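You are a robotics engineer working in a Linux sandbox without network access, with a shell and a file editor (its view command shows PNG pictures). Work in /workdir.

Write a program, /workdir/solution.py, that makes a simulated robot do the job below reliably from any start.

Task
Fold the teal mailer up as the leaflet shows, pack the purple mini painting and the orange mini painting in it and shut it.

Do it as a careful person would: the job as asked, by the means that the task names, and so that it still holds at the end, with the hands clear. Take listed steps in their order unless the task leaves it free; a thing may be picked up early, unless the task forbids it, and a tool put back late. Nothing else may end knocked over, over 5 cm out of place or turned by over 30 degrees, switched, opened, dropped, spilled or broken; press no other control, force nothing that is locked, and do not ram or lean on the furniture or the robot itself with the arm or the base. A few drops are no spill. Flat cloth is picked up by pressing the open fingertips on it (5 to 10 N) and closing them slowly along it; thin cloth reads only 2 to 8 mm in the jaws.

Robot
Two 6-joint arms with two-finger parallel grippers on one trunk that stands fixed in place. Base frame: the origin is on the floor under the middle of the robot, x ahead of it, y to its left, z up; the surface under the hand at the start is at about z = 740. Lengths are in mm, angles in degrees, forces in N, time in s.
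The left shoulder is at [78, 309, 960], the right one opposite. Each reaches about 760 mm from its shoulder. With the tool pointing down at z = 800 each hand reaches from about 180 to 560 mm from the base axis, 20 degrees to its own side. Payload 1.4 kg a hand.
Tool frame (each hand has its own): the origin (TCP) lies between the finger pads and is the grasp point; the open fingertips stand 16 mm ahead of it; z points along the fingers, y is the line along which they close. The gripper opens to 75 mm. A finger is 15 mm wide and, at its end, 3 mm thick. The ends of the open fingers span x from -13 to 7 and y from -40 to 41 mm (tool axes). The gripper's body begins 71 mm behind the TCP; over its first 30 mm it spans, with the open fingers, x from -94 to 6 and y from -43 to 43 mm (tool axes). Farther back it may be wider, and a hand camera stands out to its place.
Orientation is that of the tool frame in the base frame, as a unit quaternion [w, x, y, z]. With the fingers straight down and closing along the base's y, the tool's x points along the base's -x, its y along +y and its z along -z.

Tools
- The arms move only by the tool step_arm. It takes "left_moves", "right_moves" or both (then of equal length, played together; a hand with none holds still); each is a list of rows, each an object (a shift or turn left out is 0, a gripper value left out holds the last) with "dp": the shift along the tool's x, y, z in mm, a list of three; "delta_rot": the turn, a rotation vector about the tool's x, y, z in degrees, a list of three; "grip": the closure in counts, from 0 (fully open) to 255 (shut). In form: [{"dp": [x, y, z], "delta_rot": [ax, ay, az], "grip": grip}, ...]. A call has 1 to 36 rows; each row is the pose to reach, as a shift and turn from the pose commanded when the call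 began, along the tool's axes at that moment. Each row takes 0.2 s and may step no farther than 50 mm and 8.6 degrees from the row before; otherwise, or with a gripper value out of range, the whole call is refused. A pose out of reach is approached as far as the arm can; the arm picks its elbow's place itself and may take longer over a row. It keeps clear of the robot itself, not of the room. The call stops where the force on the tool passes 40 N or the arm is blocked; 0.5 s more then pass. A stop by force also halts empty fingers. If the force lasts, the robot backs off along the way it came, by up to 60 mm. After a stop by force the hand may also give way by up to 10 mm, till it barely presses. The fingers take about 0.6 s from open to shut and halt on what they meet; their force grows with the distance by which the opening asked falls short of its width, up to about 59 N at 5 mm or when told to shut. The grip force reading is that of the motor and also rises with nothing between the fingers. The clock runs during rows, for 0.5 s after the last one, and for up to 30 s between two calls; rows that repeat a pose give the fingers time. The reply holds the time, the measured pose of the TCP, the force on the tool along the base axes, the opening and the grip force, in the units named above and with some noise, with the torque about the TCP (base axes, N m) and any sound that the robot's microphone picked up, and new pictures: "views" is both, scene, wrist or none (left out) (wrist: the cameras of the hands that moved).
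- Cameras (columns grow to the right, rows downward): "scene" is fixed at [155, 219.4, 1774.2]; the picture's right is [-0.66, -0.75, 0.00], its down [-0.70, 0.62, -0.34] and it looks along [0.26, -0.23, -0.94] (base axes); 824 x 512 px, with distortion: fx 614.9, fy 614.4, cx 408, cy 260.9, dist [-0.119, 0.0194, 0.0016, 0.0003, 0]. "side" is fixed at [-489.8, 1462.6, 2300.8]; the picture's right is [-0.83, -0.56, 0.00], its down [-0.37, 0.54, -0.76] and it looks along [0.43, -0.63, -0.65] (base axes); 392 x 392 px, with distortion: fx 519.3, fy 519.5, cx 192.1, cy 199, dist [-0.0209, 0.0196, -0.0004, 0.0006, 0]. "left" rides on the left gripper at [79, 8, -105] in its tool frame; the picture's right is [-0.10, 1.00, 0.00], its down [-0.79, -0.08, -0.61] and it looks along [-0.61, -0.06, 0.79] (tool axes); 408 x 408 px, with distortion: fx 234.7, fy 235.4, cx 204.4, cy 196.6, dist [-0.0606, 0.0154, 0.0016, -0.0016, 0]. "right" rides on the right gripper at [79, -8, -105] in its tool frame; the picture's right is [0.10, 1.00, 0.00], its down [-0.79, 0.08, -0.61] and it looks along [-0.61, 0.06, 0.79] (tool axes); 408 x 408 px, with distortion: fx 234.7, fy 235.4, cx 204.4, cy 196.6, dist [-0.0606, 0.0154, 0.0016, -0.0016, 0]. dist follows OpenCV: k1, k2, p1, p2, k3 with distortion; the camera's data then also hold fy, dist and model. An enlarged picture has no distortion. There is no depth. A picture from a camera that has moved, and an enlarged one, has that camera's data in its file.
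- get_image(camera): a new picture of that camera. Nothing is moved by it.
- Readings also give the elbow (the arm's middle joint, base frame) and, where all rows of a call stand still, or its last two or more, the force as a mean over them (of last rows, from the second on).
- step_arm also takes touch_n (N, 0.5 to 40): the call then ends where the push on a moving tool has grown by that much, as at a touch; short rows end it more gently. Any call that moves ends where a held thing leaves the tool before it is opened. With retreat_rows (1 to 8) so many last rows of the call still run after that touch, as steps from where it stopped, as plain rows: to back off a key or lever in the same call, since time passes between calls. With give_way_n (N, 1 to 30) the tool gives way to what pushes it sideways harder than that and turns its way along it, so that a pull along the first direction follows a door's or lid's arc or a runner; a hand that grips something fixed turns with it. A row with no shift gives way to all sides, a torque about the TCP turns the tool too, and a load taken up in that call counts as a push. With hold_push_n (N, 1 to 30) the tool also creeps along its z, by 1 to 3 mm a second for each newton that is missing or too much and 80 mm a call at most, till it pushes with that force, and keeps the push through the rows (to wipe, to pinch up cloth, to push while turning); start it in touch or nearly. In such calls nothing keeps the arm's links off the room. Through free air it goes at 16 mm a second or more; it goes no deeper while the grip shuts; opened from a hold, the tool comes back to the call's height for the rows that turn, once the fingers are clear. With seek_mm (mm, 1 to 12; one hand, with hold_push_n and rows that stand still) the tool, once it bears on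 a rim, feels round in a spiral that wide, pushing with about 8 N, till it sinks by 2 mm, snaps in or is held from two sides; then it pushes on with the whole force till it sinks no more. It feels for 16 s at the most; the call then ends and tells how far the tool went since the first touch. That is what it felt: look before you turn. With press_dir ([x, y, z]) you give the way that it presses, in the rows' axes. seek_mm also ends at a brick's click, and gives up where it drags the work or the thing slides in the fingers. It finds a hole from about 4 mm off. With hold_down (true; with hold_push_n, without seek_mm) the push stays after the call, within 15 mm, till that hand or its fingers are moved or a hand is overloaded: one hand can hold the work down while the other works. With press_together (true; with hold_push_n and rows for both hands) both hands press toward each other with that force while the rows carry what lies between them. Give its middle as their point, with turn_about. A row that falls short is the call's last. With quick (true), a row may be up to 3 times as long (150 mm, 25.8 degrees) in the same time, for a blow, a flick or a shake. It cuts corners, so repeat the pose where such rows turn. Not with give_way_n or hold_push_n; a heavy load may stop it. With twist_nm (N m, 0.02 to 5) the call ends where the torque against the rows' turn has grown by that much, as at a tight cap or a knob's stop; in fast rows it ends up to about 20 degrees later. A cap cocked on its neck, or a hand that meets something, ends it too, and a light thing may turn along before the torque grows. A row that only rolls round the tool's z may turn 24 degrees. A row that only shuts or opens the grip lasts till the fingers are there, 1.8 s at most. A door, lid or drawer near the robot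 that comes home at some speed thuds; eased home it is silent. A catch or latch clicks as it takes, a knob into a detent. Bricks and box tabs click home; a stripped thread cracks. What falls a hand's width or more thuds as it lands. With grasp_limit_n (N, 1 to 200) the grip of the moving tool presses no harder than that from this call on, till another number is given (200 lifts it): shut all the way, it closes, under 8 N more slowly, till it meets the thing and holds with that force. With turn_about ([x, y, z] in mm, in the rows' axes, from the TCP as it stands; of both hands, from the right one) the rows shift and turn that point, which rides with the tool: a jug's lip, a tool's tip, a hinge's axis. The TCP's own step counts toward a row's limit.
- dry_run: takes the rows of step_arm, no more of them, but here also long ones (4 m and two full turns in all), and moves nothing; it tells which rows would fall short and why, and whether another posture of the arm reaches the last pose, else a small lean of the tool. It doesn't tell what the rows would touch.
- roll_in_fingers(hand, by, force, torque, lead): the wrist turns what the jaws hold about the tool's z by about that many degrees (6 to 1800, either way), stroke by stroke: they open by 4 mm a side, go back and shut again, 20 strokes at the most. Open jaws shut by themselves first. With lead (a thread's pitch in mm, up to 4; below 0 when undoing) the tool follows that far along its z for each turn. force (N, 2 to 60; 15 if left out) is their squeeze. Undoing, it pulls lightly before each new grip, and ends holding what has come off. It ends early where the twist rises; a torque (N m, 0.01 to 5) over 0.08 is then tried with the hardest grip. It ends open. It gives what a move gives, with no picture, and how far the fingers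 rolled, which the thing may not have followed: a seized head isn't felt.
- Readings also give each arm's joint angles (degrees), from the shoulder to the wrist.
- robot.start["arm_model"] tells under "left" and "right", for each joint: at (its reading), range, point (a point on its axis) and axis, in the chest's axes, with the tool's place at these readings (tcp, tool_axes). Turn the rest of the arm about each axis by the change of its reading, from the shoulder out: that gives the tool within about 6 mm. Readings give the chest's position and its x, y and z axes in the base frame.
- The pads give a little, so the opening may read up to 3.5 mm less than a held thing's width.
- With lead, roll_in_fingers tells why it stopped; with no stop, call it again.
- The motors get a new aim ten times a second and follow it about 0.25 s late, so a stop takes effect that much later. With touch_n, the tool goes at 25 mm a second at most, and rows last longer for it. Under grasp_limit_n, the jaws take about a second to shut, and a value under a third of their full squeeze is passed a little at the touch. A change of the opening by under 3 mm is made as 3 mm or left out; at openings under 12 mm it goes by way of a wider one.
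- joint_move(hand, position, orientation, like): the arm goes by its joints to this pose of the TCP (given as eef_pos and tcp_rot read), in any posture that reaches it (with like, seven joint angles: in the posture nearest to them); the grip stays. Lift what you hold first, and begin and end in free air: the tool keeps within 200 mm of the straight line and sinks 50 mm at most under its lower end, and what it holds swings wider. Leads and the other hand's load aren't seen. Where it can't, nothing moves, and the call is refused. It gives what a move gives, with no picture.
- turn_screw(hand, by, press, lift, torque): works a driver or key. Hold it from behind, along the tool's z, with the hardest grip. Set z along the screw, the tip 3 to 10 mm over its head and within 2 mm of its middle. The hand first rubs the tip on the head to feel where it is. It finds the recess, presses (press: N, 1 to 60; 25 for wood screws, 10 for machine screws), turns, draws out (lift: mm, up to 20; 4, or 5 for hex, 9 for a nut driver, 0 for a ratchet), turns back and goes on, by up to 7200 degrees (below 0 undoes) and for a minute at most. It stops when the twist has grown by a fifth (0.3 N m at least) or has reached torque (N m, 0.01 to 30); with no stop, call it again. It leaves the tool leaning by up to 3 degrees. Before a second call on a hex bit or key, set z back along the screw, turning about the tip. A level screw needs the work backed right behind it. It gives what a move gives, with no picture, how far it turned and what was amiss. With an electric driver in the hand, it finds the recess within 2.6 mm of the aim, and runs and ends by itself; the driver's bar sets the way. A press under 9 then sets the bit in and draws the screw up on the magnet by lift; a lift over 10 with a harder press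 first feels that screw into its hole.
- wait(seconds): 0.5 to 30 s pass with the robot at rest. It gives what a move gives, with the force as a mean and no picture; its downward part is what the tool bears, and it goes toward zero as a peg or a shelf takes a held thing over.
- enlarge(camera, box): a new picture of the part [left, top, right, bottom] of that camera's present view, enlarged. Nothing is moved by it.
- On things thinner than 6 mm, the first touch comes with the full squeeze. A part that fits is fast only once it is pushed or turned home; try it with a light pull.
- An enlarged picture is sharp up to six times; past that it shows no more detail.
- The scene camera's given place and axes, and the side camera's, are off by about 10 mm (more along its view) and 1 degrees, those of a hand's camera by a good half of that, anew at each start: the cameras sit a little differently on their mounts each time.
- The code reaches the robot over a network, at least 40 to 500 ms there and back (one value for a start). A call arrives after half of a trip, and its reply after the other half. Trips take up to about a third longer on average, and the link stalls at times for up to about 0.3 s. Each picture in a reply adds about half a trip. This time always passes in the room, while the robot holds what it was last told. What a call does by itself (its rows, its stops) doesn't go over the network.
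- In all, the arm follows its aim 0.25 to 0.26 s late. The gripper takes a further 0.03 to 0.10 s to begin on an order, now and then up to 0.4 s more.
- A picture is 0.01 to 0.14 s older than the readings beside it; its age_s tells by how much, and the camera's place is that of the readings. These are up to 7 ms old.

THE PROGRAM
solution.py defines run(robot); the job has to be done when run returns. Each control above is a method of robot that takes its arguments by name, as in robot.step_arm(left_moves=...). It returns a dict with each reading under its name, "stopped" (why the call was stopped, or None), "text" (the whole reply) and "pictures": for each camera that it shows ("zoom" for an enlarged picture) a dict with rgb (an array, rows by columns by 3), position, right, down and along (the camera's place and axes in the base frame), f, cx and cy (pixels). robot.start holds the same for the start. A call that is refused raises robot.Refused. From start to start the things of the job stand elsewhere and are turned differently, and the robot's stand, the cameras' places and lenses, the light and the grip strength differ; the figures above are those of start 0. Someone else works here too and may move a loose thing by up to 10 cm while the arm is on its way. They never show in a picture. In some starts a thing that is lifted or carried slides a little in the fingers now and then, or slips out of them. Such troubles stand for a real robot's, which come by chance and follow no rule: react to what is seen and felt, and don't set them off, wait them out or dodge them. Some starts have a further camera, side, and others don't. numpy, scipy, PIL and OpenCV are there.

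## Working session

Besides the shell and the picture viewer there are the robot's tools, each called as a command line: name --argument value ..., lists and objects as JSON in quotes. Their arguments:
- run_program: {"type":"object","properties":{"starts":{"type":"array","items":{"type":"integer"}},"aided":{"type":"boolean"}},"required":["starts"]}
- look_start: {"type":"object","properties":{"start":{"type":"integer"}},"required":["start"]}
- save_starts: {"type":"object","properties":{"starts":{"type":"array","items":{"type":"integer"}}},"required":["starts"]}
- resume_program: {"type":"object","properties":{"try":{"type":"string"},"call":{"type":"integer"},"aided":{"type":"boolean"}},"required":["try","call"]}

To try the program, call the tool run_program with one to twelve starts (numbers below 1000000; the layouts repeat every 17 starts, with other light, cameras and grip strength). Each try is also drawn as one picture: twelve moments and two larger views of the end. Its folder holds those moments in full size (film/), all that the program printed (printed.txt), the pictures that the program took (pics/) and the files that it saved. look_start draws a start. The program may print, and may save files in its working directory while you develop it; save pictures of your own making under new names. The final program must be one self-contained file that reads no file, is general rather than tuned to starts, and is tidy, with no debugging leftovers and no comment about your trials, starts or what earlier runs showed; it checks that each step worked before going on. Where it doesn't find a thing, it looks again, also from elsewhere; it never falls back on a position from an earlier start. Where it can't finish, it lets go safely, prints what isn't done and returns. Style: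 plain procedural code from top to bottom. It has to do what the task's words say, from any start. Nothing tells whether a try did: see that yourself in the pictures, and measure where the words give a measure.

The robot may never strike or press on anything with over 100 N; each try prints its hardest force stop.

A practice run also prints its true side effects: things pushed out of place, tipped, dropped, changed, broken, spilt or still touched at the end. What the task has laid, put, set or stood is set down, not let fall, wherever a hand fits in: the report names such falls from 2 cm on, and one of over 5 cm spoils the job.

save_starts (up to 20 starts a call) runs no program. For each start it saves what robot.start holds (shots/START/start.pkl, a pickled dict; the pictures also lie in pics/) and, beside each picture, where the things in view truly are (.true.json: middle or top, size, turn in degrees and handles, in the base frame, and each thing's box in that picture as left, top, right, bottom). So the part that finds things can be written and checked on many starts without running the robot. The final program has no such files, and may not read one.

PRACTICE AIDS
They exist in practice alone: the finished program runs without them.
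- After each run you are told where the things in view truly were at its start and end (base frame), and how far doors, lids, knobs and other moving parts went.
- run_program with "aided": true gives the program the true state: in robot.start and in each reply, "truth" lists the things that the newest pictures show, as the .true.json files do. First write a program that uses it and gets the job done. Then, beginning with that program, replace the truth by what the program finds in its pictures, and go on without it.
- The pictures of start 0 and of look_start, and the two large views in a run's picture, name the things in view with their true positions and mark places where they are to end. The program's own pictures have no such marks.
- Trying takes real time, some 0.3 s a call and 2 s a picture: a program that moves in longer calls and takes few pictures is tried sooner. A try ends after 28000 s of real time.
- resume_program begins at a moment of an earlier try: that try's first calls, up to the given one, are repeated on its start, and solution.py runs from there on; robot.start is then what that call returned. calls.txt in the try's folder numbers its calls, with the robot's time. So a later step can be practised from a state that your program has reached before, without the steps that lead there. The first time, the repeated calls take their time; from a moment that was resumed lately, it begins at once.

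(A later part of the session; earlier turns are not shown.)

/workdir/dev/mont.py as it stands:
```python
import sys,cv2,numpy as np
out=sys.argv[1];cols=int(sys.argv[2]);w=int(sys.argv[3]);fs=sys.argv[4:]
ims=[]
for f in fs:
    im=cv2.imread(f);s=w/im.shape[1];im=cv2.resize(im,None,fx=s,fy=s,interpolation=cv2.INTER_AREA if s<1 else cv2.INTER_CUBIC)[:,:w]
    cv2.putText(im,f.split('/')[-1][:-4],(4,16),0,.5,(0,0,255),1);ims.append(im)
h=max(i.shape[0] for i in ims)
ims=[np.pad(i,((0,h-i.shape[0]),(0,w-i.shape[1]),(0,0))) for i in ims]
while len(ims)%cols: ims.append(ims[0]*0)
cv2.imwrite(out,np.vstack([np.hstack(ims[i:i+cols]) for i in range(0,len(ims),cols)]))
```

run_program --starts '[19,37,44,49,21,22,24,25]' --aided true

```text
start 19: the program ran to its end; ended at 1453 s after 794 calls; force stops 0; side effects: none; picture: runs/084_start19/film.png
truly, at the start (base frame, mm): teal mailer middle [400.0, 217.0, 741.0], turned -26.0 degrees; purple mini painting middle [333.0, -202.0, 749.0], turned -55.0 degrees; teal mailer inside top [402.0, 220.0, 743.0], turned -26.0 degrees; orange mini painting middle [576.0, -34.0, 749.0], turned 76.0 degrees; teal mailer front wall middle [362.0, 138.0, 741.0], turned to 0.0 degrees (shut 90.0, open 0.0); teal mailer left front ear middle [264.0, 187.0, 741.0], turned to -0.0 degrees (shut 90.0, open 0.0); teal mailer left outer wall middle [292.0, 269.0, 741.0], turned to -0.0 degrees (shut 90.0, open 0.0); teal mailer left wall top middle [261.0, 284.0, 741.0], turned to -0.0 degrees (shut 90.0, open 0.0); teal mailer back wall middle [439.0, 296.0, 741.0], turned to -0.0 degrees (shut 90.0, open 0.0); teal mailer left back ear middle [339.0, 343.0, 741.0], turned to 0.0 degrees (shut 90.0, open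 0.0); teal mailer right front ear middle [462.0, 91.0, 741.0], turned to -0.0 degrees (shut 90.0, open 0.0); teal mailer left inner wall middle [230.0, 299.0, 741.0], turned to -0.0 degrees (shut 90.0, open 0.0); teal mailer right outer wall middle [509.0, 165.0, 741.0], turned to -0.0 degrees (shut 90.0, open 0.0); teal mailer right wall top middle [540.0, 150.0, 741.0], turned to 0.0 degrees (shut 90.0, open 0.0); teal mailer right back ear middle [537.0, 247.0, 741.0], turned to 0.0 degrees (shut 90.0, open 0.0); teal mailer lid middle [476.0, 374.0, 741.0], turned to -0.0 degrees (shut 90.0, open 0.0)
truly, at the end (base frame, mm): teal mailer middle [359.0, 15.0, 741.0], turned -87.0 degrees; teal mailer inside top [363.0, 15.0, 743.0], turned -87.0 degrees; orange mini painting middle [360.0, -2.0, 770.0], turned 93.0 degrees; teal mailer right wall top middle [365.0, -70.0, 805.0], turned to 88.7 degrees (shut 90.0, open 0.0); teal mailer right front ear middle [333.0, -72.0, 772.0], turned to 89.5 degrees (shut 90.0, open 0.0); teal mailer right outer wall middle [365.0, -74.0, 773.0], turned to 89.6 degrees (shut 90.0, open 0.0); teal mailer right lid wing middle [365.0, -62.0, 779.0], turned to 89.4 degrees (shut 90.0, open 0.0); teal mailer right inner wall middle [364.0, -66.0, 774.0], turned to 90.6 degrees (shut 90.0, open 0.0); teal mailer right back ear middle [395.0, -68.0, 771.0], turned to 89.5 degrees (shut 90.0, open 0.0); teal mailer left wall top middle [354.0, 100.0, 805.0], turned to 83.9 degrees (shut 90.0, open 0.0); teal mailer left front ear middle [323.0, 98.0, 772.0], turned to 89.5 degrees (shut 90.0, open 0.0); teal mailer left outer wall middle [354.0, 103.0, 773.0], turned to 89.6 degrees (shut 90.0, open 0.0); teal mailer left inner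 wall middle [355.0, 96.0, 774.0], turned to 95.5 degrees (shut 90.0, open 0.0); teal mailer left lid wing middle [356.0, 90.0, 779.0], turned to 94.2 degrees (shut 90.0, open 0.0); teal mailer left back ear middle [385.0, 102.0, 771.0], turned to 89.5 degrees (shut 90.0, open 0.0); teal mailer lid middle [360.0, 15.0, 802.0], turned to 91.3 degrees (shut 90.0, open 0.0)
truly, parts that move: teal mailer front wall turns from 90 (shut) to 0 (open) degrees: 0 at the start, 0 to 137.7 on the way, 89.3 at the end; teal mailer left front ear turns from 90 (shut) to 0 (open) degrees: -0 at the start, -5.7 to 164 on the way, 89.5 at the end; teal mailer left outer wall turns from 90 (shut) to 0 (open) degrees: -0 at the start, -0.1 to 90.5 on the way, 89.6 at the end; teal mailer left wall top turns from 90 (shut) to 0 (open) degrees: -0 at the start, -0 to 99.3 on the way, 83.9 at the end; teal mailer back wall turns from 90 (shut) to 0 (open) degrees: -0 at the start, -0.3 to 103.9 on the way, 91.1 at the end; teal mailer left back ear turns from 90 (shut) to 0 (open) degrees: 0 at the start, -4.7 to 158.8 on the way, 89.5 at the end; teal mailer right front ear turns from 90 (shut) to 0 (open) degrees: -0 at the start, -5.7 to 155.2 on the way, 89.5 at the end; teal mailer left inner wall turns from 90 (shut) to 0 (open) degrees: -0 at the start, -0 to 105.5 on the way, 95.5 at the end
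the mailer is folded, packed and shut

start 37: the program ran to its end; ended at 1466 s after 871 calls; force stops 0; side effects: none; picture: runs/084_start37/film.png
truly, at the start (base frame, mm): teal mailer middle [306.0, 156.0, 741.0], turned -166.0 degrees; purple mini painting middle [208.0, -163.0, 749.0], turned -17.0 degrees; teal mailer inside top [307.0, 152.0, 743.0], turned -166.0 degrees; orange mini painting middle [463.0, -170.0, 749.0], turned 67.0 degrees; teal mailer back wall middle [328.0, 70.0, 741.0], turned to -0.0 degrees (shut 90.0, open 0.0); teal mailer front wall middle [284.0, 240.0, 741.0], turned to 0.0 degrees (shut 90.0, open 0.0); teal mailer left outer wall middle [422.0, 185.0, 741.0], turned to -0.0 degrees (shut 90.0, open 0.0); teal mailer right outer wall middle [190.0, 126.0, 741.0], turned to -0.0 degrees (shut 90.0, open 0.0); teal mailer left back ear middle [434.0, 99.0, 741.0], turned to 0.0 degrees (shut 90.0, open 0.0); teal mailer right back ear middle [221.0, 44.0, 741.0], turned to 0.0 degrees (shut 90.0, open 0.0); teal mailer lid middle [349.0, -13.0, 741.0], turned to -0.0 degrees (shut 90.0, open 0.0); teal mailer left front ear middle [391.0, 267.0, 741.0], turned to -0.0 degrees (shut 90.0, open 0.0); teal mailer right front ear middle [178.0, 212.0, 741.0], turned to -0.0 degrees (shut 90.0, open 0.0); teal mailer left wall top middle [456.0, 194.0, 741.0], turned to 0.0 degrees (shut 90.0, open 0.0); teal mailer right lid wing middle [252.0, -39.0, 741.0], turned to 0.0 degrees (shut 90.0, open 0.0); teal mailer right wall top middle [156.0, 117.0, 741.0], turned to -0.0 degrees (shut 90.0, open 0.0)
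truly, at the end (base frame, mm): teal mailer middle [478.0, 98.0, 741.0], turned -97.0 degrees; purple mini painting middle [465.0, 72.0, 752.0], turned 85.0 degrees; teal mailer inside top [482.0, 97.0, 743.0], turned -97.0 degrees; orange mini painting middle [463.0, 73.0, 770.0], turned 86.0 degrees; teal mailer tuck flap middle [437.0, 103.0, 880.0], turned to 64.9 degrees (shut 90.0, open 0.0); teal mailer left lid wing middle [491.0, 174.0, 831.0], turned to 90.2 degrees (shut 90.0, open 0.0); teal mailer left wall top middle [488.0, 183.0, 805.0], turned to 81.0 degrees (shut 90.0, open 0.0); teal mailer left front ear middle [457.0, 186.0, 771.0], turned to 89.5 degrees (shut 90.0, open 0.0); teal mailer left outer wall middle [489.0, 186.0, 773.0], turned to 89.6 degrees (shut 90.0, open 0.0); teal mailer left inner wall middle [488.0, 179.0, 775.0], turned to 98.3 degrees (shut 90.0, open 0.0); teal mailer front wall middle [422.0, 105.0, 773.0], turned to 90.6 degrees (shut 90.0, open 0.0); teal mailer lid middle [499.0, 95.0, 846.0], turned to 41.0 degrees (shut 90.0, open 0.0); teal mailer left back ear middle [520.0, 179.0, 772.0], turned to 89.5 degrees (shut 90.0, open 0.0); teal mailer right lid wing middle [472.0, 22.0, 831.0], turned to 91.2 degrees (shut 90.0, open 0.0); teal mailer right wall top middle [468.0, 13.0, 805.0], turned to 84.0 degrees (shut 90.0, open 0.0); teal mailer right front ear middle [437.0, 17.0, 771.0], turned to 89.5 degrees (shut 90.0, open 0.0)
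truly, parts that move: teal mailer back wall turns from 90 (shut) to 0 (open) degrees: -0 at the start, -0.2 to 131.4 on the way, 89.5 at the end; teal mailer front wall turns from 90 (shut) to 0 (open) degrees: 0 at the start, 0 to 138.3 on the way, 90.6 at the end; teal mailer left outer wall turns from 90 (shut) to 0 (open) degrees: -0 at the start, -0.1 to 90.5 on the way, 89.6 at the end; teal mailer right outer wall turns from 90 (shut) to 0 (open) degrees: -0 at the start, -2.4 to 91.3 on the way, 89.6 at the end; teal mailer left back ear turns from 90 (shut) to 0 (open) degrees: 0 at the start, -5.3 to 155.4 on the way, 89.5 at the end; teal mailer right back ear turns from 90 (shut) to 0 (open) degrees: 0 at the start, -5.3 to 146.7 on the way, 89.5 at the end; teal mailer lid turns from 90 (shut) to 0 (open) degrees: -0 at the start, -5.4 to 81.9 on the way, 41 at the end; teal mailer left front ear turns from 90 (shut) to 0 (open) degrees: -0 at the start, -7 to 164.2 on the way, 89.5 at the end
trying again, as the right hand missed the card
trying again, as the right hand missed the card
trying again, as the right arm can't reach a waypoint
stopped, as the right arm can't reach a waypoint

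start 44: the program ran to its end; ended at 1680 s after 827 calls; force stops 1, the hardest at 40 N; side effects: none; picture: runs/084_start44/film.png
truly, at the start (base frame, mm): teal mailer middle [380.0, -3.0, 741.0], turned -65.0 degrees; purple mini painting middle [250.0, -315.0, 749.0], turned -98.0 degrees; teal mailer inside top [384.0, -1.0, 743.0], turned -65.0 degrees; orange mini painting middle [203.0, -148.0, 749.0], turned -61.0 degrees; teal mailer left front ear middle [255.0, 59.0, 741.0], turned to -0.0 degrees (shut 90.0, open 0.0); teal mailer front wall middle [301.0, -40.0, 741.0], turned to 0.0 degrees (shut 90.0, open 0.0); teal mailer left outer wall middle [329.0, 106.0, 741.0], turned to -0.0 degrees (shut 90.0, open 0.0); teal mailer left wall top middle [314.0, 137.0, 741.0], turned to 0.0 degrees (shut 90.0, open 0.0); teal mailer left inner wall middle [299.0, 168.0, 741.0], turned to 0.0 degrees (shut 90.0, open 0.0); teal mailer left back ear middle [411.0, 134.0, 741.0], turned to 0.0 degrees (shut 90.0, open 0.0); teal mailer right front ear middle [349.0, -139.0, 741.0], turned to -0.0 degrees (shut 90.0, open 0.0); teal mailer back wall middle [460.0, 35.0, 741.0], turned to -0.0 degrees (shut 90.0, open 0.0); teal mailer right outer wall middle [431.0, -111.0, 741.0], turned to -0.0 degrees (shut 90.0, open 0.0); teal mailer right wall top middle [446.0, -143.0, 741.0], turned to 0.0 degrees (shut 90.0, open 0.0); teal mailer right back ear middle [505.0, -65.0, 741.0], turned to 0.0 degrees (shut 90.0, open 0.0); teal mailer left lid wing middle [495.0, 163.0, 741.0], turned to 0.0 degrees (shut 90.0, open 0.0)
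truly, at the end (base frame, mm): teal mailer middle [369.0, 5.0, 741.0], turned -93.0 degrees; purple mini painting middle [364.0, -8.0, 752.0], turned -93.0 degrees; teal mailer inside top [373.0, 5.0, 743.0], turned -93.0 degrees; orange mini painting middle [362.0, -7.0, 770.0], turned 87.0 degrees; teal mailer right wall top middle [365.0, -80.0, 804.0], turned to 90.8 degrees (shut 90.0, open 0.0); teal mailer right front ear middle [333.0, -78.0, 772.0], turned to 89.5 degrees (shut 90.0, open 0.0); teal mailer right outer wall middle [364.0, -83.0, 773.0], turned to 89.6 degrees (shut 90.0, open 0.0); teal mailer right inner wall middle [365.0, -76.0, 773.0], turned to 88.5 degrees (shut 90.0, open 0.0); teal mailer right lid wing middle [366.0, -70.0, 779.0], turned to 93.7 degrees (shut 90.0, open 0.0); teal mailer left wall top middle [374.0, 90.0, 805.0], turned to 82.6 degrees (shut 90.0, open 0.0); teal mailer right back ear middle [396.0, -82.0, 771.0], turned to 89.5 degrees (shut 90.0, open 0.0); teal mailer left front ear middle [342.0, 92.0, 772.0], turned to 89.5 degrees (shut 90.0, open 0.0); teal mailer left outer wall middle [374.0, 93.0, 773.0], turned to 89.6 degrees (shut 90.0, open 0.0); teal mailer left inner wall middle [374.0, 86.0, 774.0], turned to 96.7 degrees (shut 90.0, open 0.0); teal mailer left lid wing middle [374.0, 81.0, 779.0], turned to 92.9 degrees (shut 90.0, open 0.0); teal mailer left back ear middle [405.0, 88.0, 771.0], turned to 89.5 degrees (shut 90.0, open 0.0)
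truly, parts that move: teal mailer left front ear turns from 90 (shut) to 0 (open) degrees: -0 at the start, -5.3 to 161.9 on the way, 89.5 at the end; teal mailer front wall turns from 90 (shut) to 0 (open) degrees: 0 at the start, 0 to 137.4 on the way, 89.4 at the end; teal mailer left outer wall turns from 90 (shut) to 0 (open) degrees: -0 at the start, -0.1 to 90.5 on the way, 89.6 at the end; teal mailer left wall top turns from 90 (shut) to 0 (open) degrees: 0 at the start, 0 to 98.5 on the way, 82.6 at the end; teal mailer left inner wall turns from 90 (shut) to 0 (open) degrees: 0 at the start, 0 to 105 on the way, 96.7 at the end; teal mailer left back ear turns from 90 (shut) to 0 (open) degrees: 0 at the start, -6.2 to 157.2 on the way, 89.5 at the end; teal mailer right front ear turns from 90 (shut) to 0 (open) degrees: -0 at the start, -5.3 to 156.8 on the way, 89.5 at the end; teal mailer back wall turns from 90 (shut) to 0 (open) degrees: -0 at the start, -0.9 to 125.8 on the way, 91.2 at the end
trying again, as a move was cut short: stopped in row 2 (right hand): the force on the tool passed its limit at 40 N (the readings are from after the stop); the commanded pose is now the measured one
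the mailer is folded, packed and shut

start 49: the program ran to its end; ended at 1462 s after 835 calls; force stops 0; side effects: none; picture: runs/084_start49/film.png
truly, at the start (base frame, mm): teal mailer middle [416.0, 43.0, 741.0], turned -92.0 degrees; purple mini painting middle [426.0, -284.0, 749.0], turned -79.0 degrees; teal mailer inside top [420.0, 43.0, 743.0], turned -92.0 degrees; orange mini painting middle [589.0, -198.0, 749.0], turned 7.0 degrees; teal mailer right inner wall middle [408.0, -146.0, 741.0], turned to 0.0 degrees (shut 90.0, open 0.0); teal mailer right wall top middle [409.0, -112.0, 741.0], turned to 0.0 degrees (shut 90.0, open 0.0); teal mailer right front ear middle [325.0, -63.0, 741.0], turned to -0.0 degrees (shut 90.0, open 0.0); teal mailer right outer wall middle [411.0, -77.0, 741.0], turned to -0.0 degrees (shut 90.0, open 0.0); teal mailer left inner wall middle [424.0, 232.0, 741.0], turned to 0.0 degrees (shut 90.0, open 0.0); teal mailer right back ear middle [498.0, -70.0, 741.0], turned to 0.0 degrees (shut 90.0, open 0.0); teal mailer left wall top middle [422.0, 198.0, 741.0], turned to 0.0 degrees (shut 90.0, open 0.0); teal mailer left outer wall middle [421.0, 163.0, 741.0], turned to -0.0 degrees (shut 90.0, open 0.0); teal mailer front wall middle [328.0, 47.0, 741.0], turned to 0.0 degrees (shut 90.0, open 0.0); teal mailer left front ear middle [334.0, 157.0, 741.0], turned to -0.0 degrees (shut 90.0, open 0.0); teal mailer right lid wing middle [586.0, -64.0, 741.0], turned to 0.0 degrees (shut 90.0, open 0.0); teal mailer left back ear middle [507.0, 149.0, 741.0], turned to 0.0 degrees (shut 90.0, open 0.0)
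truly, at the end (base frame, mm): teal mailer middle [369.0, 10.0, 741.0], turned -88.0 degrees; purple mini painting middle [366.0, -1.0, 752.0], turned 93.0 degrees; teal mailer inside top [373.0, 10.0, 743.0], turned -88.0 degrees; orange mini painting middle [366.0, 1.0, 770.0], turned 93.0 degrees; teal mailer right wall top middle [373.0, -75.0, 805.0], turned to 86.5 degrees (shut 90.0, open 0.0); teal mailer right front ear middle [341.0, -77.0, 772.0], turned to 89.5 degrees (shut 90.0, open 0.0); teal mailer right outer wall middle [373.0, -79.0, 773.0], turned to 89.6 degrees (shut 90.0, open 0.0); teal mailer right inner wall middle [372.0, -71.0, 774.0], turned to 92.8 degrees (shut 90.0, open 0.0); teal mailer right lid wing middle [373.0, -63.0, 779.0], turned to 100.0 degrees (shut 90.0, open 0.0); teal mailer right back ear middle [403.0, -74.0, 771.0], turned to 89.5 degrees (shut 90.0, open 0.0); teal mailer left wall top middle [365.0, 95.0, 805.0], turned to 83.0 degrees (shut 90.0, open 0.0); teal mailer left front ear middle [334.0, 94.0, 772.0], turned to 89.5 degrees (shut 90.0, open 0.0); teal mailer left outer wall middle [365.0, 98.0, 773.0], turned to 89.6 degrees (shut 90.0, open 0.0); teal mailer left inner wall middle [365.0, 91.0, 774.0], turned to 96.3 degrees (shut 90.0, open 0.0); teal mailer left lid wing middle [367.0, 87.0, 779.0], turned to 89.1 degrees (shut 90.0, open 0.0); teal mailer lid middle [369.0, 10.0, 802.0], turned to 91.4 degrees (shut 90.0, open 0.0)
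truly, parts that move: teal mailer right inner wall turns from 90 (shut) to 0 (open) degrees: 0 at the start, 0 to 106.5 on the way, 92.8 at the end; teal mailer right wall top turns from 90 (shut) to 0 (open) degrees: 0 at the start, -0.1 to 97.6 on the way, 86.5 at the end; teal mailer right front ear turns from 90 (shut) to 0 (open) degrees: -0 at the start, -10.8 to 155.9 on the way, 89.5 at the end; teal mailer right outer wall turns from 90 (shut) to 0 (open) degrees: -0 at the start, -7.1 to 91.6 on the way, 89.6 at the end; teal mailer left inner wall turns from 90 (shut) to 0 (open) degrees: 0 at the start, 0 to 107.8 on the way, 96.3 at the end; teal mailer right back ear turns from 90 (shut) to 0 (open) degrees: 0 at the start, -4.8 to 152.7 on the way, 89.5 at the end; teal mailer left wall top turns from 90 (shut) to 0 (open) degrees: 0 at the start, 0 to 99.2 on the way, 83 at the end; teal mailer left outer wall turns from 90 (shut) to 0 (open) degrees: -0 at the start, -0.1 to 90.5 on the way, 89.6 at the end
the mailer is folded, packed and shut

start 21: the program ran to its end; ended at 1369 s after 786 calls; force stops 0; side effects: none; picture: runs/084_start21/film.png
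truly, at the start (base frame, mm): teal mailer middle [316.0, 67.0, 741.0], turned -66.0 degrees; purple mini painting middle [338.0, -314.0, 749.0], turned -49.0 degrees; teal mailer inside top [320.0, 69.0, 743.0], turned -66.0 degrees; orange mini painting middle [482.0, -229.0, 749.0], turned 84.0 degrees; teal mailer right front ear middle [280.0, -68.0, 741.0], turned to -0.0 degrees (shut 90.0, open 0.0); teal mailer right inner wall middle [392.0, -106.0, 741.0], turned to 0.0 degrees (shut 90.0, open 0.0); teal mailer right wall top middle [378.0, -75.0, 741.0], turned to 0.0 degrees (shut 90.0, open 0.0); teal mailer right outer wall middle [364.0, -43.0, 741.0], turned to -0.0 degrees (shut 90.0, open 0.0); teal mailer left lid wing middle [436.0, 229.0, 741.0], turned to 0.0 degrees (shut 90.0, open 0.0); teal mailer left inner wall middle [240.0, 241.0, 741.0], turned to 0.0 degrees (shut 90.0, open 0.0); teal mailer left back ear middle [351.0, 203.0, 741.0], turned to 0.0 degrees (shut 90.0, open 0.0); teal mailer front wall middle [236.0, 32.0, 741.0], turned to 0.0 degrees (shut 90.0, open 0.0); teal mailer left wall top middle [254.0, 209.0, 741.0], turned to 0.0 degrees (shut 90.0, open 0.0); teal mailer right back ear middle [439.0, 1.0, 741.0], turned to 0.0 degrees (shut 90.0, open 0.0); teal mailer left outer wall middle [268.0, 177.0, 741.0], turned to -0.0 degrees (shut 90.0, open 0.0); teal mailer back wall middle [397.0, 103.0, 741.0], turned to -0.0 degrees (shut 90.0, open 0.0)
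truly, at the end (base frame, mm): teal mailer middle [366.0, 12.0, 741.0], turned -88.0 degrees; purple mini painting middle [368.0, -2.0, 752.0], turned 90.0 degrees; teal mailer inside top [370.0, 12.0, 743.0], turned -88.0 degrees; orange mini painting middle [365.0, 1.0, 770.0], turned 90.0 degrees; teal mailer right wall top middle [368.0, -74.0, 805.0], turned to 83.0 degrees (shut 90.0, open 0.0); teal mailer right front ear middle [336.0, -74.0, 772.0], turned to 89.5 degrees (shut 90.0, open 0.0); teal mailer right outer wall middle [368.0, -77.0, 773.0], turned to 89.6 degrees (shut 90.0, open 0.0); teal mailer right inner wall middle [368.0, -70.0, 774.0], turned to 96.3 degrees (shut 90.0, open 0.0); teal mailer right lid wing middle [369.0, -64.0, 779.0], turned to 94.3 degrees (shut 90.0, open 0.0); teal mailer right back ear middle [399.0, -73.0, 771.0], turned to 89.5 degrees (shut 90.0, open 0.0); teal mailer left wall top middle [363.0, 97.0, 805.0], turned to 83.6 degrees (shut 90.0, open 0.0); teal mailer left front ear middle [332.0, 96.0, 772.0], turned to 89.5 degrees (shut 90.0, open 0.0); teal mailer left outer wall middle [363.0, 100.0, 773.0], turned to 89.6 degrees (shut 90.0, open 0.0); teal mailer left inner wall middle [363.0, 93.0, 774.0], turned to 95.7 degrees (shut 90.0, open 0.0); teal mailer left lid wing middle [365.0, 89.0, 779.0], turned to 90.1 degrees (shut 90.0, open 0.0); teal mailer lid middle [366.0, 12.0, 802.0], turned to 91.4 degrees (shut 90.0, open 0.0)
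truly, parts that move: teal mailer right front ear turns from 90 (shut) to 0 (open) degrees: -0 at the start, -8.1 to 154.4 on the way, 89.5 at the end; teal mailer right inner wall turns from 90 (shut) to 0 (open) degrees: 0 at the start, 0 to 106 on the way, 96.3 at the end; teal mailer right wall top turns from 90 (shut) to 0 (open) degrees: 0 at the start, 0 to 91.6 on the way, 83 at the end; teal mailer right outer wall turns from 90 (shut) to 0 (open) degrees: -0 at the start, -6.7 to 91.9 on the way, 89.6 at the end; teal mailer left lid wing turns from 90 (shut) to 0 (open) degrees: 0 at the start, 0 to 155.5 on the way, 90.1 at the end; teal mailer left inner wall turns from 90 (shut) to 0 (open) degrees: 0 at the start, 0 to 107.3 on the way, 95.7 at the end; teal mailer left back ear turns from 90 (shut) to 0 (open) degrees: 0 at the start, -5 to 160.1 on the way, 89.5 at the end; teal mailer front wall turns from 90 (shut) to 0 (open) degrees: 0 at the start, 0 to 138.8 on the way, 89.4 at the end
the mailer is folded, packed and shut

start 22: the program ran to its end; ended at 1532 s after 766 calls; force stops 0; side effects: none; picture: runs/084_start22/film.png
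truly, at the start (base frame, mm): teal mailer middle [280.0, 42.0, 741.0], turned -84.0 degrees; purple mini painting middle [244.0, -334.0, 749.0], turned 78.0 degrees; teal mailer inside top [284.0, 42.0, 743.0], turned -84.0 degrees; orange mini painting middle [521.0, -201.0, 749.0], turned 18.0 degrees; teal mailer front wall middle [193.0, 32.0, 741.0], turned to 0.0 degrees (shut 90.0, open 0.0); teal mailer left outer wall middle [267.0, 161.0, 741.0], turned to -0.0 degrees (shut 90.0, open 0.0); teal mailer back wall middle [368.0, 51.0, 741.0], turned to -0.0 degrees (shut 90.0, open 0.0); teal mailer left front ear middle [182.0, 142.0, 741.0], turned to -0.0 degrees (shut 90.0, open 0.0); teal mailer left back ear middle [355.0, 160.0, 741.0], turned to 0.0 degrees (shut 90.0, open 0.0); teal mailer left wall top middle [264.0, 196.0, 741.0], turned to 0.0 degrees (shut 90.0, open 0.0); teal mailer right outer wall middle [293.0, -78.0, 741.0], turned to -0.0 degrees (shut 90.0, open 0.0); teal mailer right inner wall middle [301.0, -146.0, 741.0], turned to 0.0 degrees (shut 90.0, open 0.0); teal mailer right front ear middle [206.0, -77.0, 741.0], turned to -0.0 degrees (shut 90.0, open 0.0); teal mailer right back ear middle [378.0, -58.0, 741.0], turned to 0.0 degrees (shut 90.0, open 0.0); teal mailer left inner wall middle [260.0, 230.0, 741.0], turned to 0.0 degrees (shut 90.0, open 0.0); teal mailer right wall top middle [297.0, -112.0, 741.0], turned to 0.0 degrees (shut 90.0, open 0.0)
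truly, at the end (base frame, mm): teal mailer middle [372.0, 0.0, 741.0], turned -92.0 degrees; teal mailer inside top [376.0, 0.0, 743.0], turned -92.0 degrees; orange mini painting middle [369.0, -10.0, 770.0], turned 87.0 degrees; teal mailer right wall top middle [368.0, -85.0, 805.0], turned to 87.3 degrees (shut 90.0, open 0.0); teal mailer right front ear middle [337.0, -84.0, 772.0], turned to 89.5 degrees (shut 90.0, open 0.0); teal mailer right outer wall middle [368.0, -88.0, 773.0], turned to 89.6 degrees (shut 90.0, open 0.0); teal mailer right inner wall middle [368.0, -81.0, 774.0], turned to 92.1 degrees (shut 90.0, open 0.0); teal mailer right lid wing middle [370.0, -74.0, 779.0], turned to 96.3 degrees (shut 90.0, open 0.0); teal mailer right back ear middle [399.0, -86.0, 771.0], turned to 89.5 degrees (shut 90.0, open 0.0); teal mailer left wall top middle [375.0, 85.0, 805.0], turned to 81.2 degrees (shut 90.0, open 0.0); teal mailer left front ear middle [343.0, 87.0, 772.0], turned to 89.5 degrees (shut 90.0, open 0.0); teal mailer left outer wall middle [375.0, 89.0, 773.0], turned to 89.6 degrees (shut 90.0, open 0.0); teal mailer left inner wall middle [375.0, 82.0, 775.0], turned to 98.1 degrees (shut 90.0, open 0.0); teal mailer left lid wing middle [376.0, 77.0, 779.0], turned to 91.2 degrees (shut 90.0, open 0.0); teal mailer left back ear middle [406.0, 84.0, 771.0], turned to 89.5 degrees (shut 90.0, open 0.0); teal mailer lid middle [372.0, 0.0, 802.0], turned to 91.3 degrees (shut 90.0, open 0.0)
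truly, parts that move: teal mailer front wall turns from 90 (shut) to 0 (open) degrees: 0 at the start, 0 to 140.3 on the way, 89.3 at the end; teal mailer left outer wall turns from 90 (shut) to 0 (open) degrees: -0 at the start, -0.1 to 90.5 on the way, 89.6 at the end; teal mailer back wall turns from 90 (shut) to 0 (open) degrees: -0 at the start, -0.6 to 125.8 on the way, 91.1 at the end; teal mailer left front ear turns from 90 (shut) to 0 (open) degrees: -0 at the start, -11.1 to 162 on the way, 89.5 at the end; teal mailer left back ear turns from 90 (shut) to 0 (open) degrees: 0 at the start, -6.5 to 162.8 on the way, 89.5 at the end; teal mailer left wall top turns from 90 (shut) to 0 (open) degrees: 0 at the start, 0 to 98.2 on the way, 81.2 at the end; teal mailer right outer wall turns from 90 (shut) to 0 (open) degrees: -0 at the start, -6.2 to 91.4 on the way, 89.6 at the end; teal mailer right inner wall turns from 90 (shut) to 0 (open) degrees: 0 at the start, 0 to 104.1 on the way, 92.1 at the end
the mailer is folded, packed and shut

start 24: the program ran to its end; ended at 472 s after 250 calls; force stops 0; side effects: none; picture: runs/084_start24/film.png
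truly, at the start (base frame, mm): teal mailer middle [323.0, 199.0, 741.0], turned -108.0 degrees; purple mini painting middle [353.0, -182.0, 749.0], turned -9.0 degrees; teal mailer inside top [327.0, 198.0, 743.0], turned -108.0 degrees; orange mini painting middle [553.0, -90.0, 749.0], turned 62.0 degrees; teal mailer back wall middle [407.0, 172.0, 741.0], turned to -0.0 degrees (shut 90.0, open 0.0); teal mailer front wall middle [239.0, 225.0, 741.0], turned to 0.0 degrees (shut 90.0, open 0.0); teal mailer left outer wall middle [359.0, 313.0, 741.0], turned to -0.0 degrees (shut 90.0, open 0.0); teal mailer left back ear middle [439.0, 277.0, 741.0], turned to 0.0 degrees (shut 90.0, open 0.0); teal mailer right outer wall middle [286.0, 85.0, 741.0], turned to -0.0 degrees (shut 90.0, open 0.0); teal mailer left front ear middle [273.0, 330.0, 741.0], turned to -0.0 degrees (shut 90.0, open 0.0); teal mailer left wall top middle [370.0, 347.0, 741.0], turned to 0.0 degrees (shut 90.0, open 0.0); teal mailer right back ear middle [372.0, 68.0, 741.0], turned to 0.0 degrees (shut 90.0, open 0.0); teal mailer right inner wall middle [265.0, 19.0, 741.0], turned to 0.0 degrees (shut 90.0, open 0.0); teal mailer right front ear middle [207.0, 120.0, 741.0], turned to -0.0 degrees (shut 90.0, open 0.0); teal mailer right wall top middle [276.0, 51.0, 741.0], turned to 0.0 degrees (shut 90.0, open 0.0); teal mailer lid middle [489.0, 146.0, 741.0], turned to -0.0 degrees (shut 90.0, open 0.0)
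truly, at the end (base frame, mm): teal mailer middle [249.0, 72.0, 741.0], turned -94.0 degrees; purple mini painting middle [274.0, -334.0, 749.0], turned -1.0 degrees; teal mailer inside top [253.0, 71.0, 743.0], turned -94.0 degrees; orange mini painting middle [511.0, -334.0, 749.0], turned -1.0 degrees; teal mailer left inner wall middle [262.0, 260.0, 742.0], turned to -0.0 degrees (shut 90.0, open 0.0); teal mailer left wall top middle [259.0, 226.0, 742.0], turned to 0.0 degrees (shut 90.0, open 0.0); teal mailer left outer wall middle [257.0, 191.0, 742.0], turned to 0.0 degrees (shut 90.0, open 0.0); teal mailer left back ear middle [340.0, 176.0, 753.0], turned to 0.3 degrees (shut 90.0, open 0.0); teal mailer right inner wall middle [237.0, -117.0, 742.0], turned to -0.0 degrees (shut 90.0, open 0.0); teal mailer left lid wing middle [421.0, 161.0, 788.0], turned to 0.1 degrees (shut 90.0, open 0.0); teal mailer right wall top middle [239.0, -83.0, 742.0], turned to -0.0 degrees (shut 90.0, open 0.0); teal mailer left front ear middle [170.0, 187.0, 741.0], turned to 0.0 degrees (shut 90.0, open 0.0); teal mailer right back ear middle [322.0, -41.0, 762.0], turned to 23.2 degrees (shut 90.0, open 0.0); teal mailer right lid wing middle [408.0, -39.0, 788.0], turned to 0.1 degrees (shut 90.0, open 0.0); teal mailer right outer wall middle [241.0, -48.0, 742.0], turned to 0.0 degrees (shut 90.0, open 0.0); teal mailer back wall middle [335.0, 66.0, 754.0], turned to 23.2 degrees (shut 90.0, open 0.0)
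truly, parts that move: teal mailer back wall turns from 90 (shut) to 0 (open) degrees: -0 at the start, -0.2 to 51.9 on the way, 23.2 at the end; teal mailer front wall turns from 90 (shut) to 0 (open) degrees: 0 at the start, 0 to 0 on the way, -0 at the end; teal mailer left outer wall turns from 90 (shut) to 0 (open) degrees: -0 at the start, -0 to 0.2 on the way, 0 at the end; teal mailer left back ear turns from 90 (shut) to 0 (open) degrees: 0 at the start, 0 to 0.3 on the way, 0.3 at the end; teal mailer right outer wall turns from 90 (shut) to 0 (open) degrees: -0 at the start, -0 to 0.5 on the way, 0 at the end; teal mailer left front ear turns from 90 (shut) to 0 (open) degrees: -0 at the start, -0 to -0 on the way, 0 at the end; teal mailer left wall top turns from 90 (shut) to 0 (open) degrees: 0 at the start, 0 to 0 on the way, 0 at the end; teal mailer right back ear turns from 90 (shut) to 0 (open) degrees: 0 at the start, 0 to 44.4 on the way, 23.2 at the end
trying again, as a move was cut short: out of reach
trying again, as a move was cut short: out of reach
trying again, as a move was cut short: out of reach
stopped, as a move was cut short: out of reach

start 25: the program ran to its end; ended at 1456 s after 799 calls; force stops 0; side effects: none; picture: runs/084_start25/film.png
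truly, at the start (base frame, mm): teal mailer middle [337.0, 148.0, 741.0], turned -81.0 degrees; purple mini painting middle [231.0, -116.0, 749.0], turned 81.0 degrees; teal mailer inside top [341.0, 149.0, 743.0], turned -81.0 degrees; orange mini painting middle [424.0, -203.0, 749.0], turned 102.0 degrees; teal mailer right inner wall middle [366.0, -39.0, 741.0], turned to 0.0 degrees (shut 90.0, open 0.0); teal mailer left outer wall middle [318.0, 266.0, 741.0], turned to -0.0 degrees (shut 90.0, open 0.0); teal mailer back wall middle [424.0, 162.0, 741.0], turned to -0.0 degrees (shut 90.0, open 0.0); teal mailer right wall top middle [361.0, -5.0, 741.0], turned to 0.0 degrees (shut 90.0, open 0.0); teal mailer left back ear middle [405.0, 270.0, 741.0], turned to 0.0 degrees (shut 90.0, open 0.0); teal mailer left wall top middle [312.0, 301.0, 741.0], turned to 0.0 degrees (shut 90.0, open 0.0); teal mailer front wall middle [250.0, 134.0, 741.0], turned to 0.0 degrees (shut 90.0, open 0.0); teal mailer right outer wall middle [355.0, 29.0, 741.0], turned to -0.0 degrees (shut 90.0, open 0.0); teal mailer left front ear middle [234.0, 243.0, 741.0], turned to -0.0 degrees (shut 90.0, open 0.0); teal mailer right front ear middle [268.0, 26.0, 741.0], turned to -0.0 degrees (shut 90.0, open 0.0); teal mailer left inner wall middle [307.0, 335.0, 741.0], turned to 0.0 degrees (shut 90.0, open 0.0); teal mailer lid middle [509.0, 175.0, 741.0], turned to -0.0 degrees (shut 90.0, open 0.0)
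truly, at the end (base frame, mm): teal mailer middle [362.0, 4.0, 741.0], turned -87.0 degrees; purple mini painting middle [359.0, -11.0, 752.0], turned 95.0 degrees; teal mailer inside top [366.0, 5.0, 743.0], turned -87.0 degrees; orange mini painting middle [360.0, -10.0, 770.0], turned 95.0 degrees; teal mailer right wall top middle [366.0, -81.0, 805.0], turned to 83.4 degrees (shut 90.0, open 0.0); teal mailer right front ear middle [334.0, -82.0, 772.0], turned to 89.5 degrees (shut 90.0, open 0.0); teal mailer right outer wall middle [366.0, -84.0, 773.0], turned to 89.6 degrees (shut 90.0, open 0.0); teal mailer right inner wall middle [366.0, -77.0, 774.0], turned to 95.9 degrees (shut 90.0, open 0.0); teal mailer right lid wing middle [367.0, -72.0, 779.0], turned to 92.0 degrees (shut 90.0, open 0.0); teal mailer right back ear middle [397.0, -79.0, 771.0], turned to 89.5 degrees (shut 90.0, open 0.0); teal mailer left wall top middle [358.0, 89.0, 805.0], turned to 82.3 degrees (shut 90.0, open 0.0); teal mailer left front ear middle [327.0, 88.0, 772.0], turned to 89.5 degrees (shut 90.0, open 0.0); teal mailer left outer wall middle [358.0, 93.0, 773.0], turned to 89.6 degrees (shut 90.0, open 0.0); teal mailer left inner wall middle [359.0, 86.0, 774.0], turned to 97.0 degrees (shut 90.0, open 0.0); teal mailer left lid wing middle [360.0, 82.0, 779.0], turned to 89.5 degrees (shut 90.0, open 0.0); teal mailer lid middle [363.0, 4.0, 802.0], turned to 91.4 degrees (shut 90.0, open 0.0)
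truly, parts that move: teal mailer right inner wall turns from 90 (shut) to 0 (open) degrees: 0 at the start, 0 to 106.7 on the way, 95.9 at the end; teal mailer left outer wall turns from 90 (shut) to 0 (open) degrees: -0 at the start, -0.1 to 90.5 on the way, 89.6 at the end; teal mailer back wall turns from 90 (shut) to 0 (open) degrees: -0 at the start, -0.3 to 124.1 on the way, 91 at the end; teal mailer right wall top turns from 90 (shut) to 0 (open) degrees: 0 at the start, 0 to 91.2 on the way, 83.4 at the end; teal mailer left back ear turns from 90 (shut) to 0 (open) degrees: 0 at the start, -4.8 to 158.2 on the way, 89.5 at the end; teal mailer left wall top turns from 90 (shut) to 0 (open) degrees: 0 at the start, 0 to 98.7 on the way, 82.3 at the end; teal mailer front wall turns from 90 (shut) to 0 (open) degrees: 0 at the start, 0 to 137.5 on the way, 89.4 at the end; teal mailer right outer wall turns from 90 (shut) to 0 (open) degrees: -0 at the start, -8.3 to 92 on the way, 89.6 at the end
the mailer is folded, packed and shut
```

```bash
cd /workdir/runs; echo "## 24"; sed 's/\[[0-9]*:F[^]]*\]/./g' 084_start24/log.txt | sed -n '/ck s3/,$p' | cut -c1-230 | head -24; echo "## 37"; sed -n '/ck s13/,$p' 084_start37/log.txt | sed 's/LBE=.*LLW/LLW/; s/LOW.*L=/L=/; s/RBE.*RLW/RLW/; s/ROW.*TF/TF/' | cut -c1-330 | head -30; echo "## 44"; sed 's/\[[0-9]*:F[^]]*\]/./g' 084_start44/log.txt | grep -B5 -A3 ">> stopped" | cut -c1-200
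```

```text
## 24
== ck s3 139 t208
===== laying the blank out real 211 cpu 12 
  see [267.   47.5 -94.8] {'back': 0, 'right back ear': 0}
  T212 seen box [264.0, 47.0, 742.0] -95.0 0 
   t239 r [81.2 84.2  2.5] e[ 0.1  1.  -0.5] o53.0/11.4
   t248 r [81.1 82.1  0.6] e[ 0.  -1.1 -2.4] o42.2/0.1
  T248 pinch box [265.0, 48.0, 742.0] -95.0 0 
  see [267.7  48.8 -94.7] {'back': 0, 'right back ear': 3}
  T263 seen box [265.0, 48.0, 742.0] -95.0 0 RBE=4
   t291 r [80.8 82.6  2.6] e[-1.1  0.1 -0.4] o49.1/7.0
   t307 r [80.3 80.1  2.8] e[-1.7 -2.5 -0.2] o48.8/11.3
  T307 pinch box [266.0, 50.0, 742.0] -94.0 0 RBE=44
  see [269.2  50.6 -94.1] {'back': 0, 'right back ear': 18}
  T322 seen box [266.0, 50.0, 742.0] -94.0 0 RBE=18
   t338 r [95.7 92.9 11.8] e[-2.   0.9  2.3] o2.5/20.0
  T338 grip box [265.0, 62.0, 742.0] -94.0 0 RBE=31
   t350 r [98.1 65.9 37.1] e[ 0.4 -4.4  1.9] o2.5/20.2
  T350 held box [263.0, 61.0, 742.0] -95.0 0 BW=52 RBE=30
  T356 rest box [264.0, 61.0, 742.0] -93.0 0 BW=24 RBE=23
  see [268.7  61.9 -93.3] {'back': 25, 'right back ear': 23}
  T361 seen box [264.0, 61.0, 742.0] -93.0 0 BW=24 RBE=23
  >> left hand out of reach, approached as far as the arm can: row 16 (row 16: the arm would meet the robot's body; short by 3.0 mm and 1.0 degrees)
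trying again, as a move was cut short: out of reach
  see [255.3  70.  -93.6] {'back': 23, 'right back ear': 24}
## 37
== ck s13 775 t1300
===== folding the wings and the flap in real 1536 cpu 46 
  see [348.7   9.7 -87.5] {'lid': -2}
  T1303 seen box [358.0, -1.0, 741.0] -90.0 0 BW=89 FW=90 LLW=90 LOW=90 LWTp=81 RLW=94 TF=65
  see [362.8  23.9 -90.3] {}
  T1320 seen box [374.0, 14.0, 741.0] -93.0 0 BW=90 FW=89 LLW=90 LOW=90 LWTp=81 RLW=94 TF=64
   t1339 l [ -9.1  65.9 175.9] e[-1.1  4.4 10.9] o35.7/0.2
  T1339 astride box [374.0, 14.0, 741.0] -93.0 0 BW=89 FW=89 LLW=90 LOW=90 LWTp=81 RLW=94 TF=101
[8:F0.8 e-1,2,13][17:F1.3 e-1,10,17][17:F1.9 e-1,10,17][17:F2.3 e-1,7,16][26:F3.0 e-1,8,21][26:F3.6 e-1,7,20][26:F4.2 e-1,7,20][36:F3.9 e-3,-10,12][45:F2.3 e-5,-21,-11][54:F1.0 e-5,-12,-14]   t1350 l [-12.7 -20.  103. ] e[ -4.7 -12.2 -14.3] o36.0/0.7
  T1350 54 box [376.0, 15.0, 741.0] -94.0 0 BW=87 FW=89 LLW=90 L=69 RLW=94 TF=84
[60:F0.3 e-5,-7,-9][66:F0.3 e-5,-6,-3]   t1352 l [-12.9 -19.   97.4] e[-4.9 -6.5 -3.2] o39.1/2.1
  T1352 66 box [376.0, 15.0, 741.0] -94.0 0 BW=87 FW=91 LLW=90 L=71 RLW=94 TF=92
[69:F1.3 e-4,1,1][76:F0.9 e-3,1,-3][83:F0.8 e0,2,1]   t1356 l [ -7.9 -39.6  82.5] e[0.1 2.1 1. ] o54.1/0.8
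  T1356 83 box [376.0, 15.0, 741.0] -94.0 0 BW=87 FW=91 LLW=90 L=82 RLW=94 TF=64
  T1362 rest box [376.0, 15.0, 741.0] -94.0 0 BW=91 FW=91 LLW=90 L=52 RLW=94 TF=64
  see [372.5  29.2 -95.1] {'lid': 42}
  T1373 seen box [381.0, 19.0, 741.0] -97.0 0 BW=90 FW=91 LLW=90 L=41 RLW=94 TF=65
trying again, as the right hand missed the card
  see [416.5  72.6 -95.6] {'lid': 44}
  T1397 seen box [427.0, 60.0, 741.0] -98.0 0 BW=90 FW=91 LLW=90 L=44 RLW=93 TF=65
trying again, as the right hand missed the card
  see [466.7 111.4 -95.3] {'lid': 41}
  T1422 seen box [478.0, 98.0, 741.0] -97.0 0 BW=90 FW=91 LLW=90 L=41 RLW=91 TF=65
  LACK right 80 0 0 clamp
trying again, as the right arm can't reach a waypoint
  see [466.9 110.2 -94.8] {'lid': 41}
  T1446 seen box [478.0, 98.0, 741.0] -97.0 0 BW=90 FW=91 LLW=90 L=41 RLW=91 TF=65
  LACK right 77 0 0 clamp
stopped, as the right arm can't reach a waypoint
not done: shutting the lid
## 44
  see [362.7  19.1 -91.2] {'lid': 0, 'flap': 69, 'right wing': 94, 'left wing': -2}
  T1519 seen box [368.0, 8.0, 741.0] -93.0 0 BW=90 FW=89 LBE=90 LFE=90 LIW=97 LOW=90 LWTp=83 RBE=90 RFE=90 RIW=99 RLW=94 ROW=90 RWTp=81 TF=69
............   t1557 l [-39.4  43.8 124.5] e[-2.4  4.9  3.5] o0.0/42.0
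  T1557 held box [368.0, 7.0, 741.0] -94.0 0 BW=90 FW=90 LBE=90 LFE=90 LIW=97 LLW=159 LOW=90 LWTp=83 L=-4 RBE=90 RFE=90 RIW=99 RLW=94 ROW=90 RWTp=81 TF=69
  T1562 rest box [368.0, 7.0, 741.0] -94.0 0 BW=89 FW=90 LBE=90 LFE=90 LIW=97 LLW=93 LOW=90 LWTp=83 L=-4 RBE=90 RFE=90 RIW=99 RLW=94 ROW=90 RWTp=81 TF=69
  >> stopped in row 2 (right hand): the force on the tool passed its limit at 40 N (the readings are from after the stop); the commanded pose is now the measured one
trying again, as a move was cut short: stopped in row 2 (right hand): the force on the tool passed its limit at 40 N (the readings are from after the stop); the commanded pose is now the measured one
  see [364.   16.7 -91.8] {'lid': -2, 'flap': 69, 'right wing': 92, 'left wing': 97}
  T1587 seen box [369.0, 5.0, 741.0] -93.0 0 BW=89 FW=90 LBE=90 LFE=90 LIW=97 LLW=93 LOW=90 LWTp=83 RBE=90 RFE=90 RIW=88 RLW=94 ROW=90 RWTp=91 TF=69
```

```bash
cd /workdir/runs; grep "near" 084*/log.txt | sed 's/np.float64//g' | cut -c1-12,60-130; cd 084_start37/pics; ls *zoom.png | tail -7 | tr '\n' ' '; python3 ../../../dev/mont.py /tmp/m.png 2 620 $(ls *zoom.png | tail -5 | head -4); grep -h -B1 "astride" ../../08[4]*/log.txt ../../078*/log.txt | grep -o "t[0-9]* l .*\|TF=[0-9]*" | paste - -
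```

```text
084_start19/{'near': (220.0), 'far': (580.0), 'right': (-440.0)}
084_start21/{'near': (160.0), 'far': (670.0), 'right': (-555.0)}
084_start22/{'near': (130.0), 'far': (670.0), 'right': (-605.0)}
084_start24/{'near': (195.0), 'far': (570.0), 'right': (-445.0)}
084_start25/{'near': (140.0), 'far': (645.0), 'right': (-475.0)}
084_start37/{'near': (90.0), 'far': (620.0), 'right': (-490.0)}
084_start44/{'near': (140.0), 'far': (695.0), 'right': (-525.0)}
084_start49/{'near': (255.0), 'far': (790.0), 'right': (-595.0)}
827_zoom.png 830_zoom.png 858_zoom.png 869_zoom.png 872_zoom.png 876_zoom.png 881_zoom.png t1392 l [ -7.3  64.1 173. ] e[0.7 2.6 7.9] o35.6/0.2	TF=106
t1315 l [ -7.4  60.9 171.8] e[ 0.6 -0.6  6.7] o35.8/0.5	TF=105
t1465 l [ -8.2  60.5 170.9] e[-0.2 -1.   5.8] o35.1/0.2	TF=107
t1399 l [ -7.3  64.4 171.4] e[0.7 2.9 6.4] o35.2/0.4	TF=109
t1339 l [ -9.1  65.9 175.9] e[-1.1  4.4 10.9] o35.7/0.2	TF=101
t1614 l [ -8.4  60.1 167.9] e[-0.4 -1.4  2.9] o35.7/0.4	TF=111
t1384 l [ -9.6  60.3 170.6] e[-1.6 -1.2  5.6] o35.5/0.0	TF=108
t1350 l [ -8.1  61.4 169.7] e[-0.1 -0.1  4.7] o35.0/0.5	TF=109
t1645 l [ -8.3  60.2 167.9] e[-0.3 -1.3  2.8] o35.7/0.2	TF=110
t1545 l [ -9.   60.5 169.3] e[-1.  -1.   4.3] o35.6/0.3	TF=107
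t1387 l [ -9.2  59.3 169.6] e[-1.2 -2.2  4.5] o35.1/0.3	TF=107
t1434 l [ -6.1  62.5 172.2] e[1.9 1.  7.2] o35.9/0.3	TF=114
```

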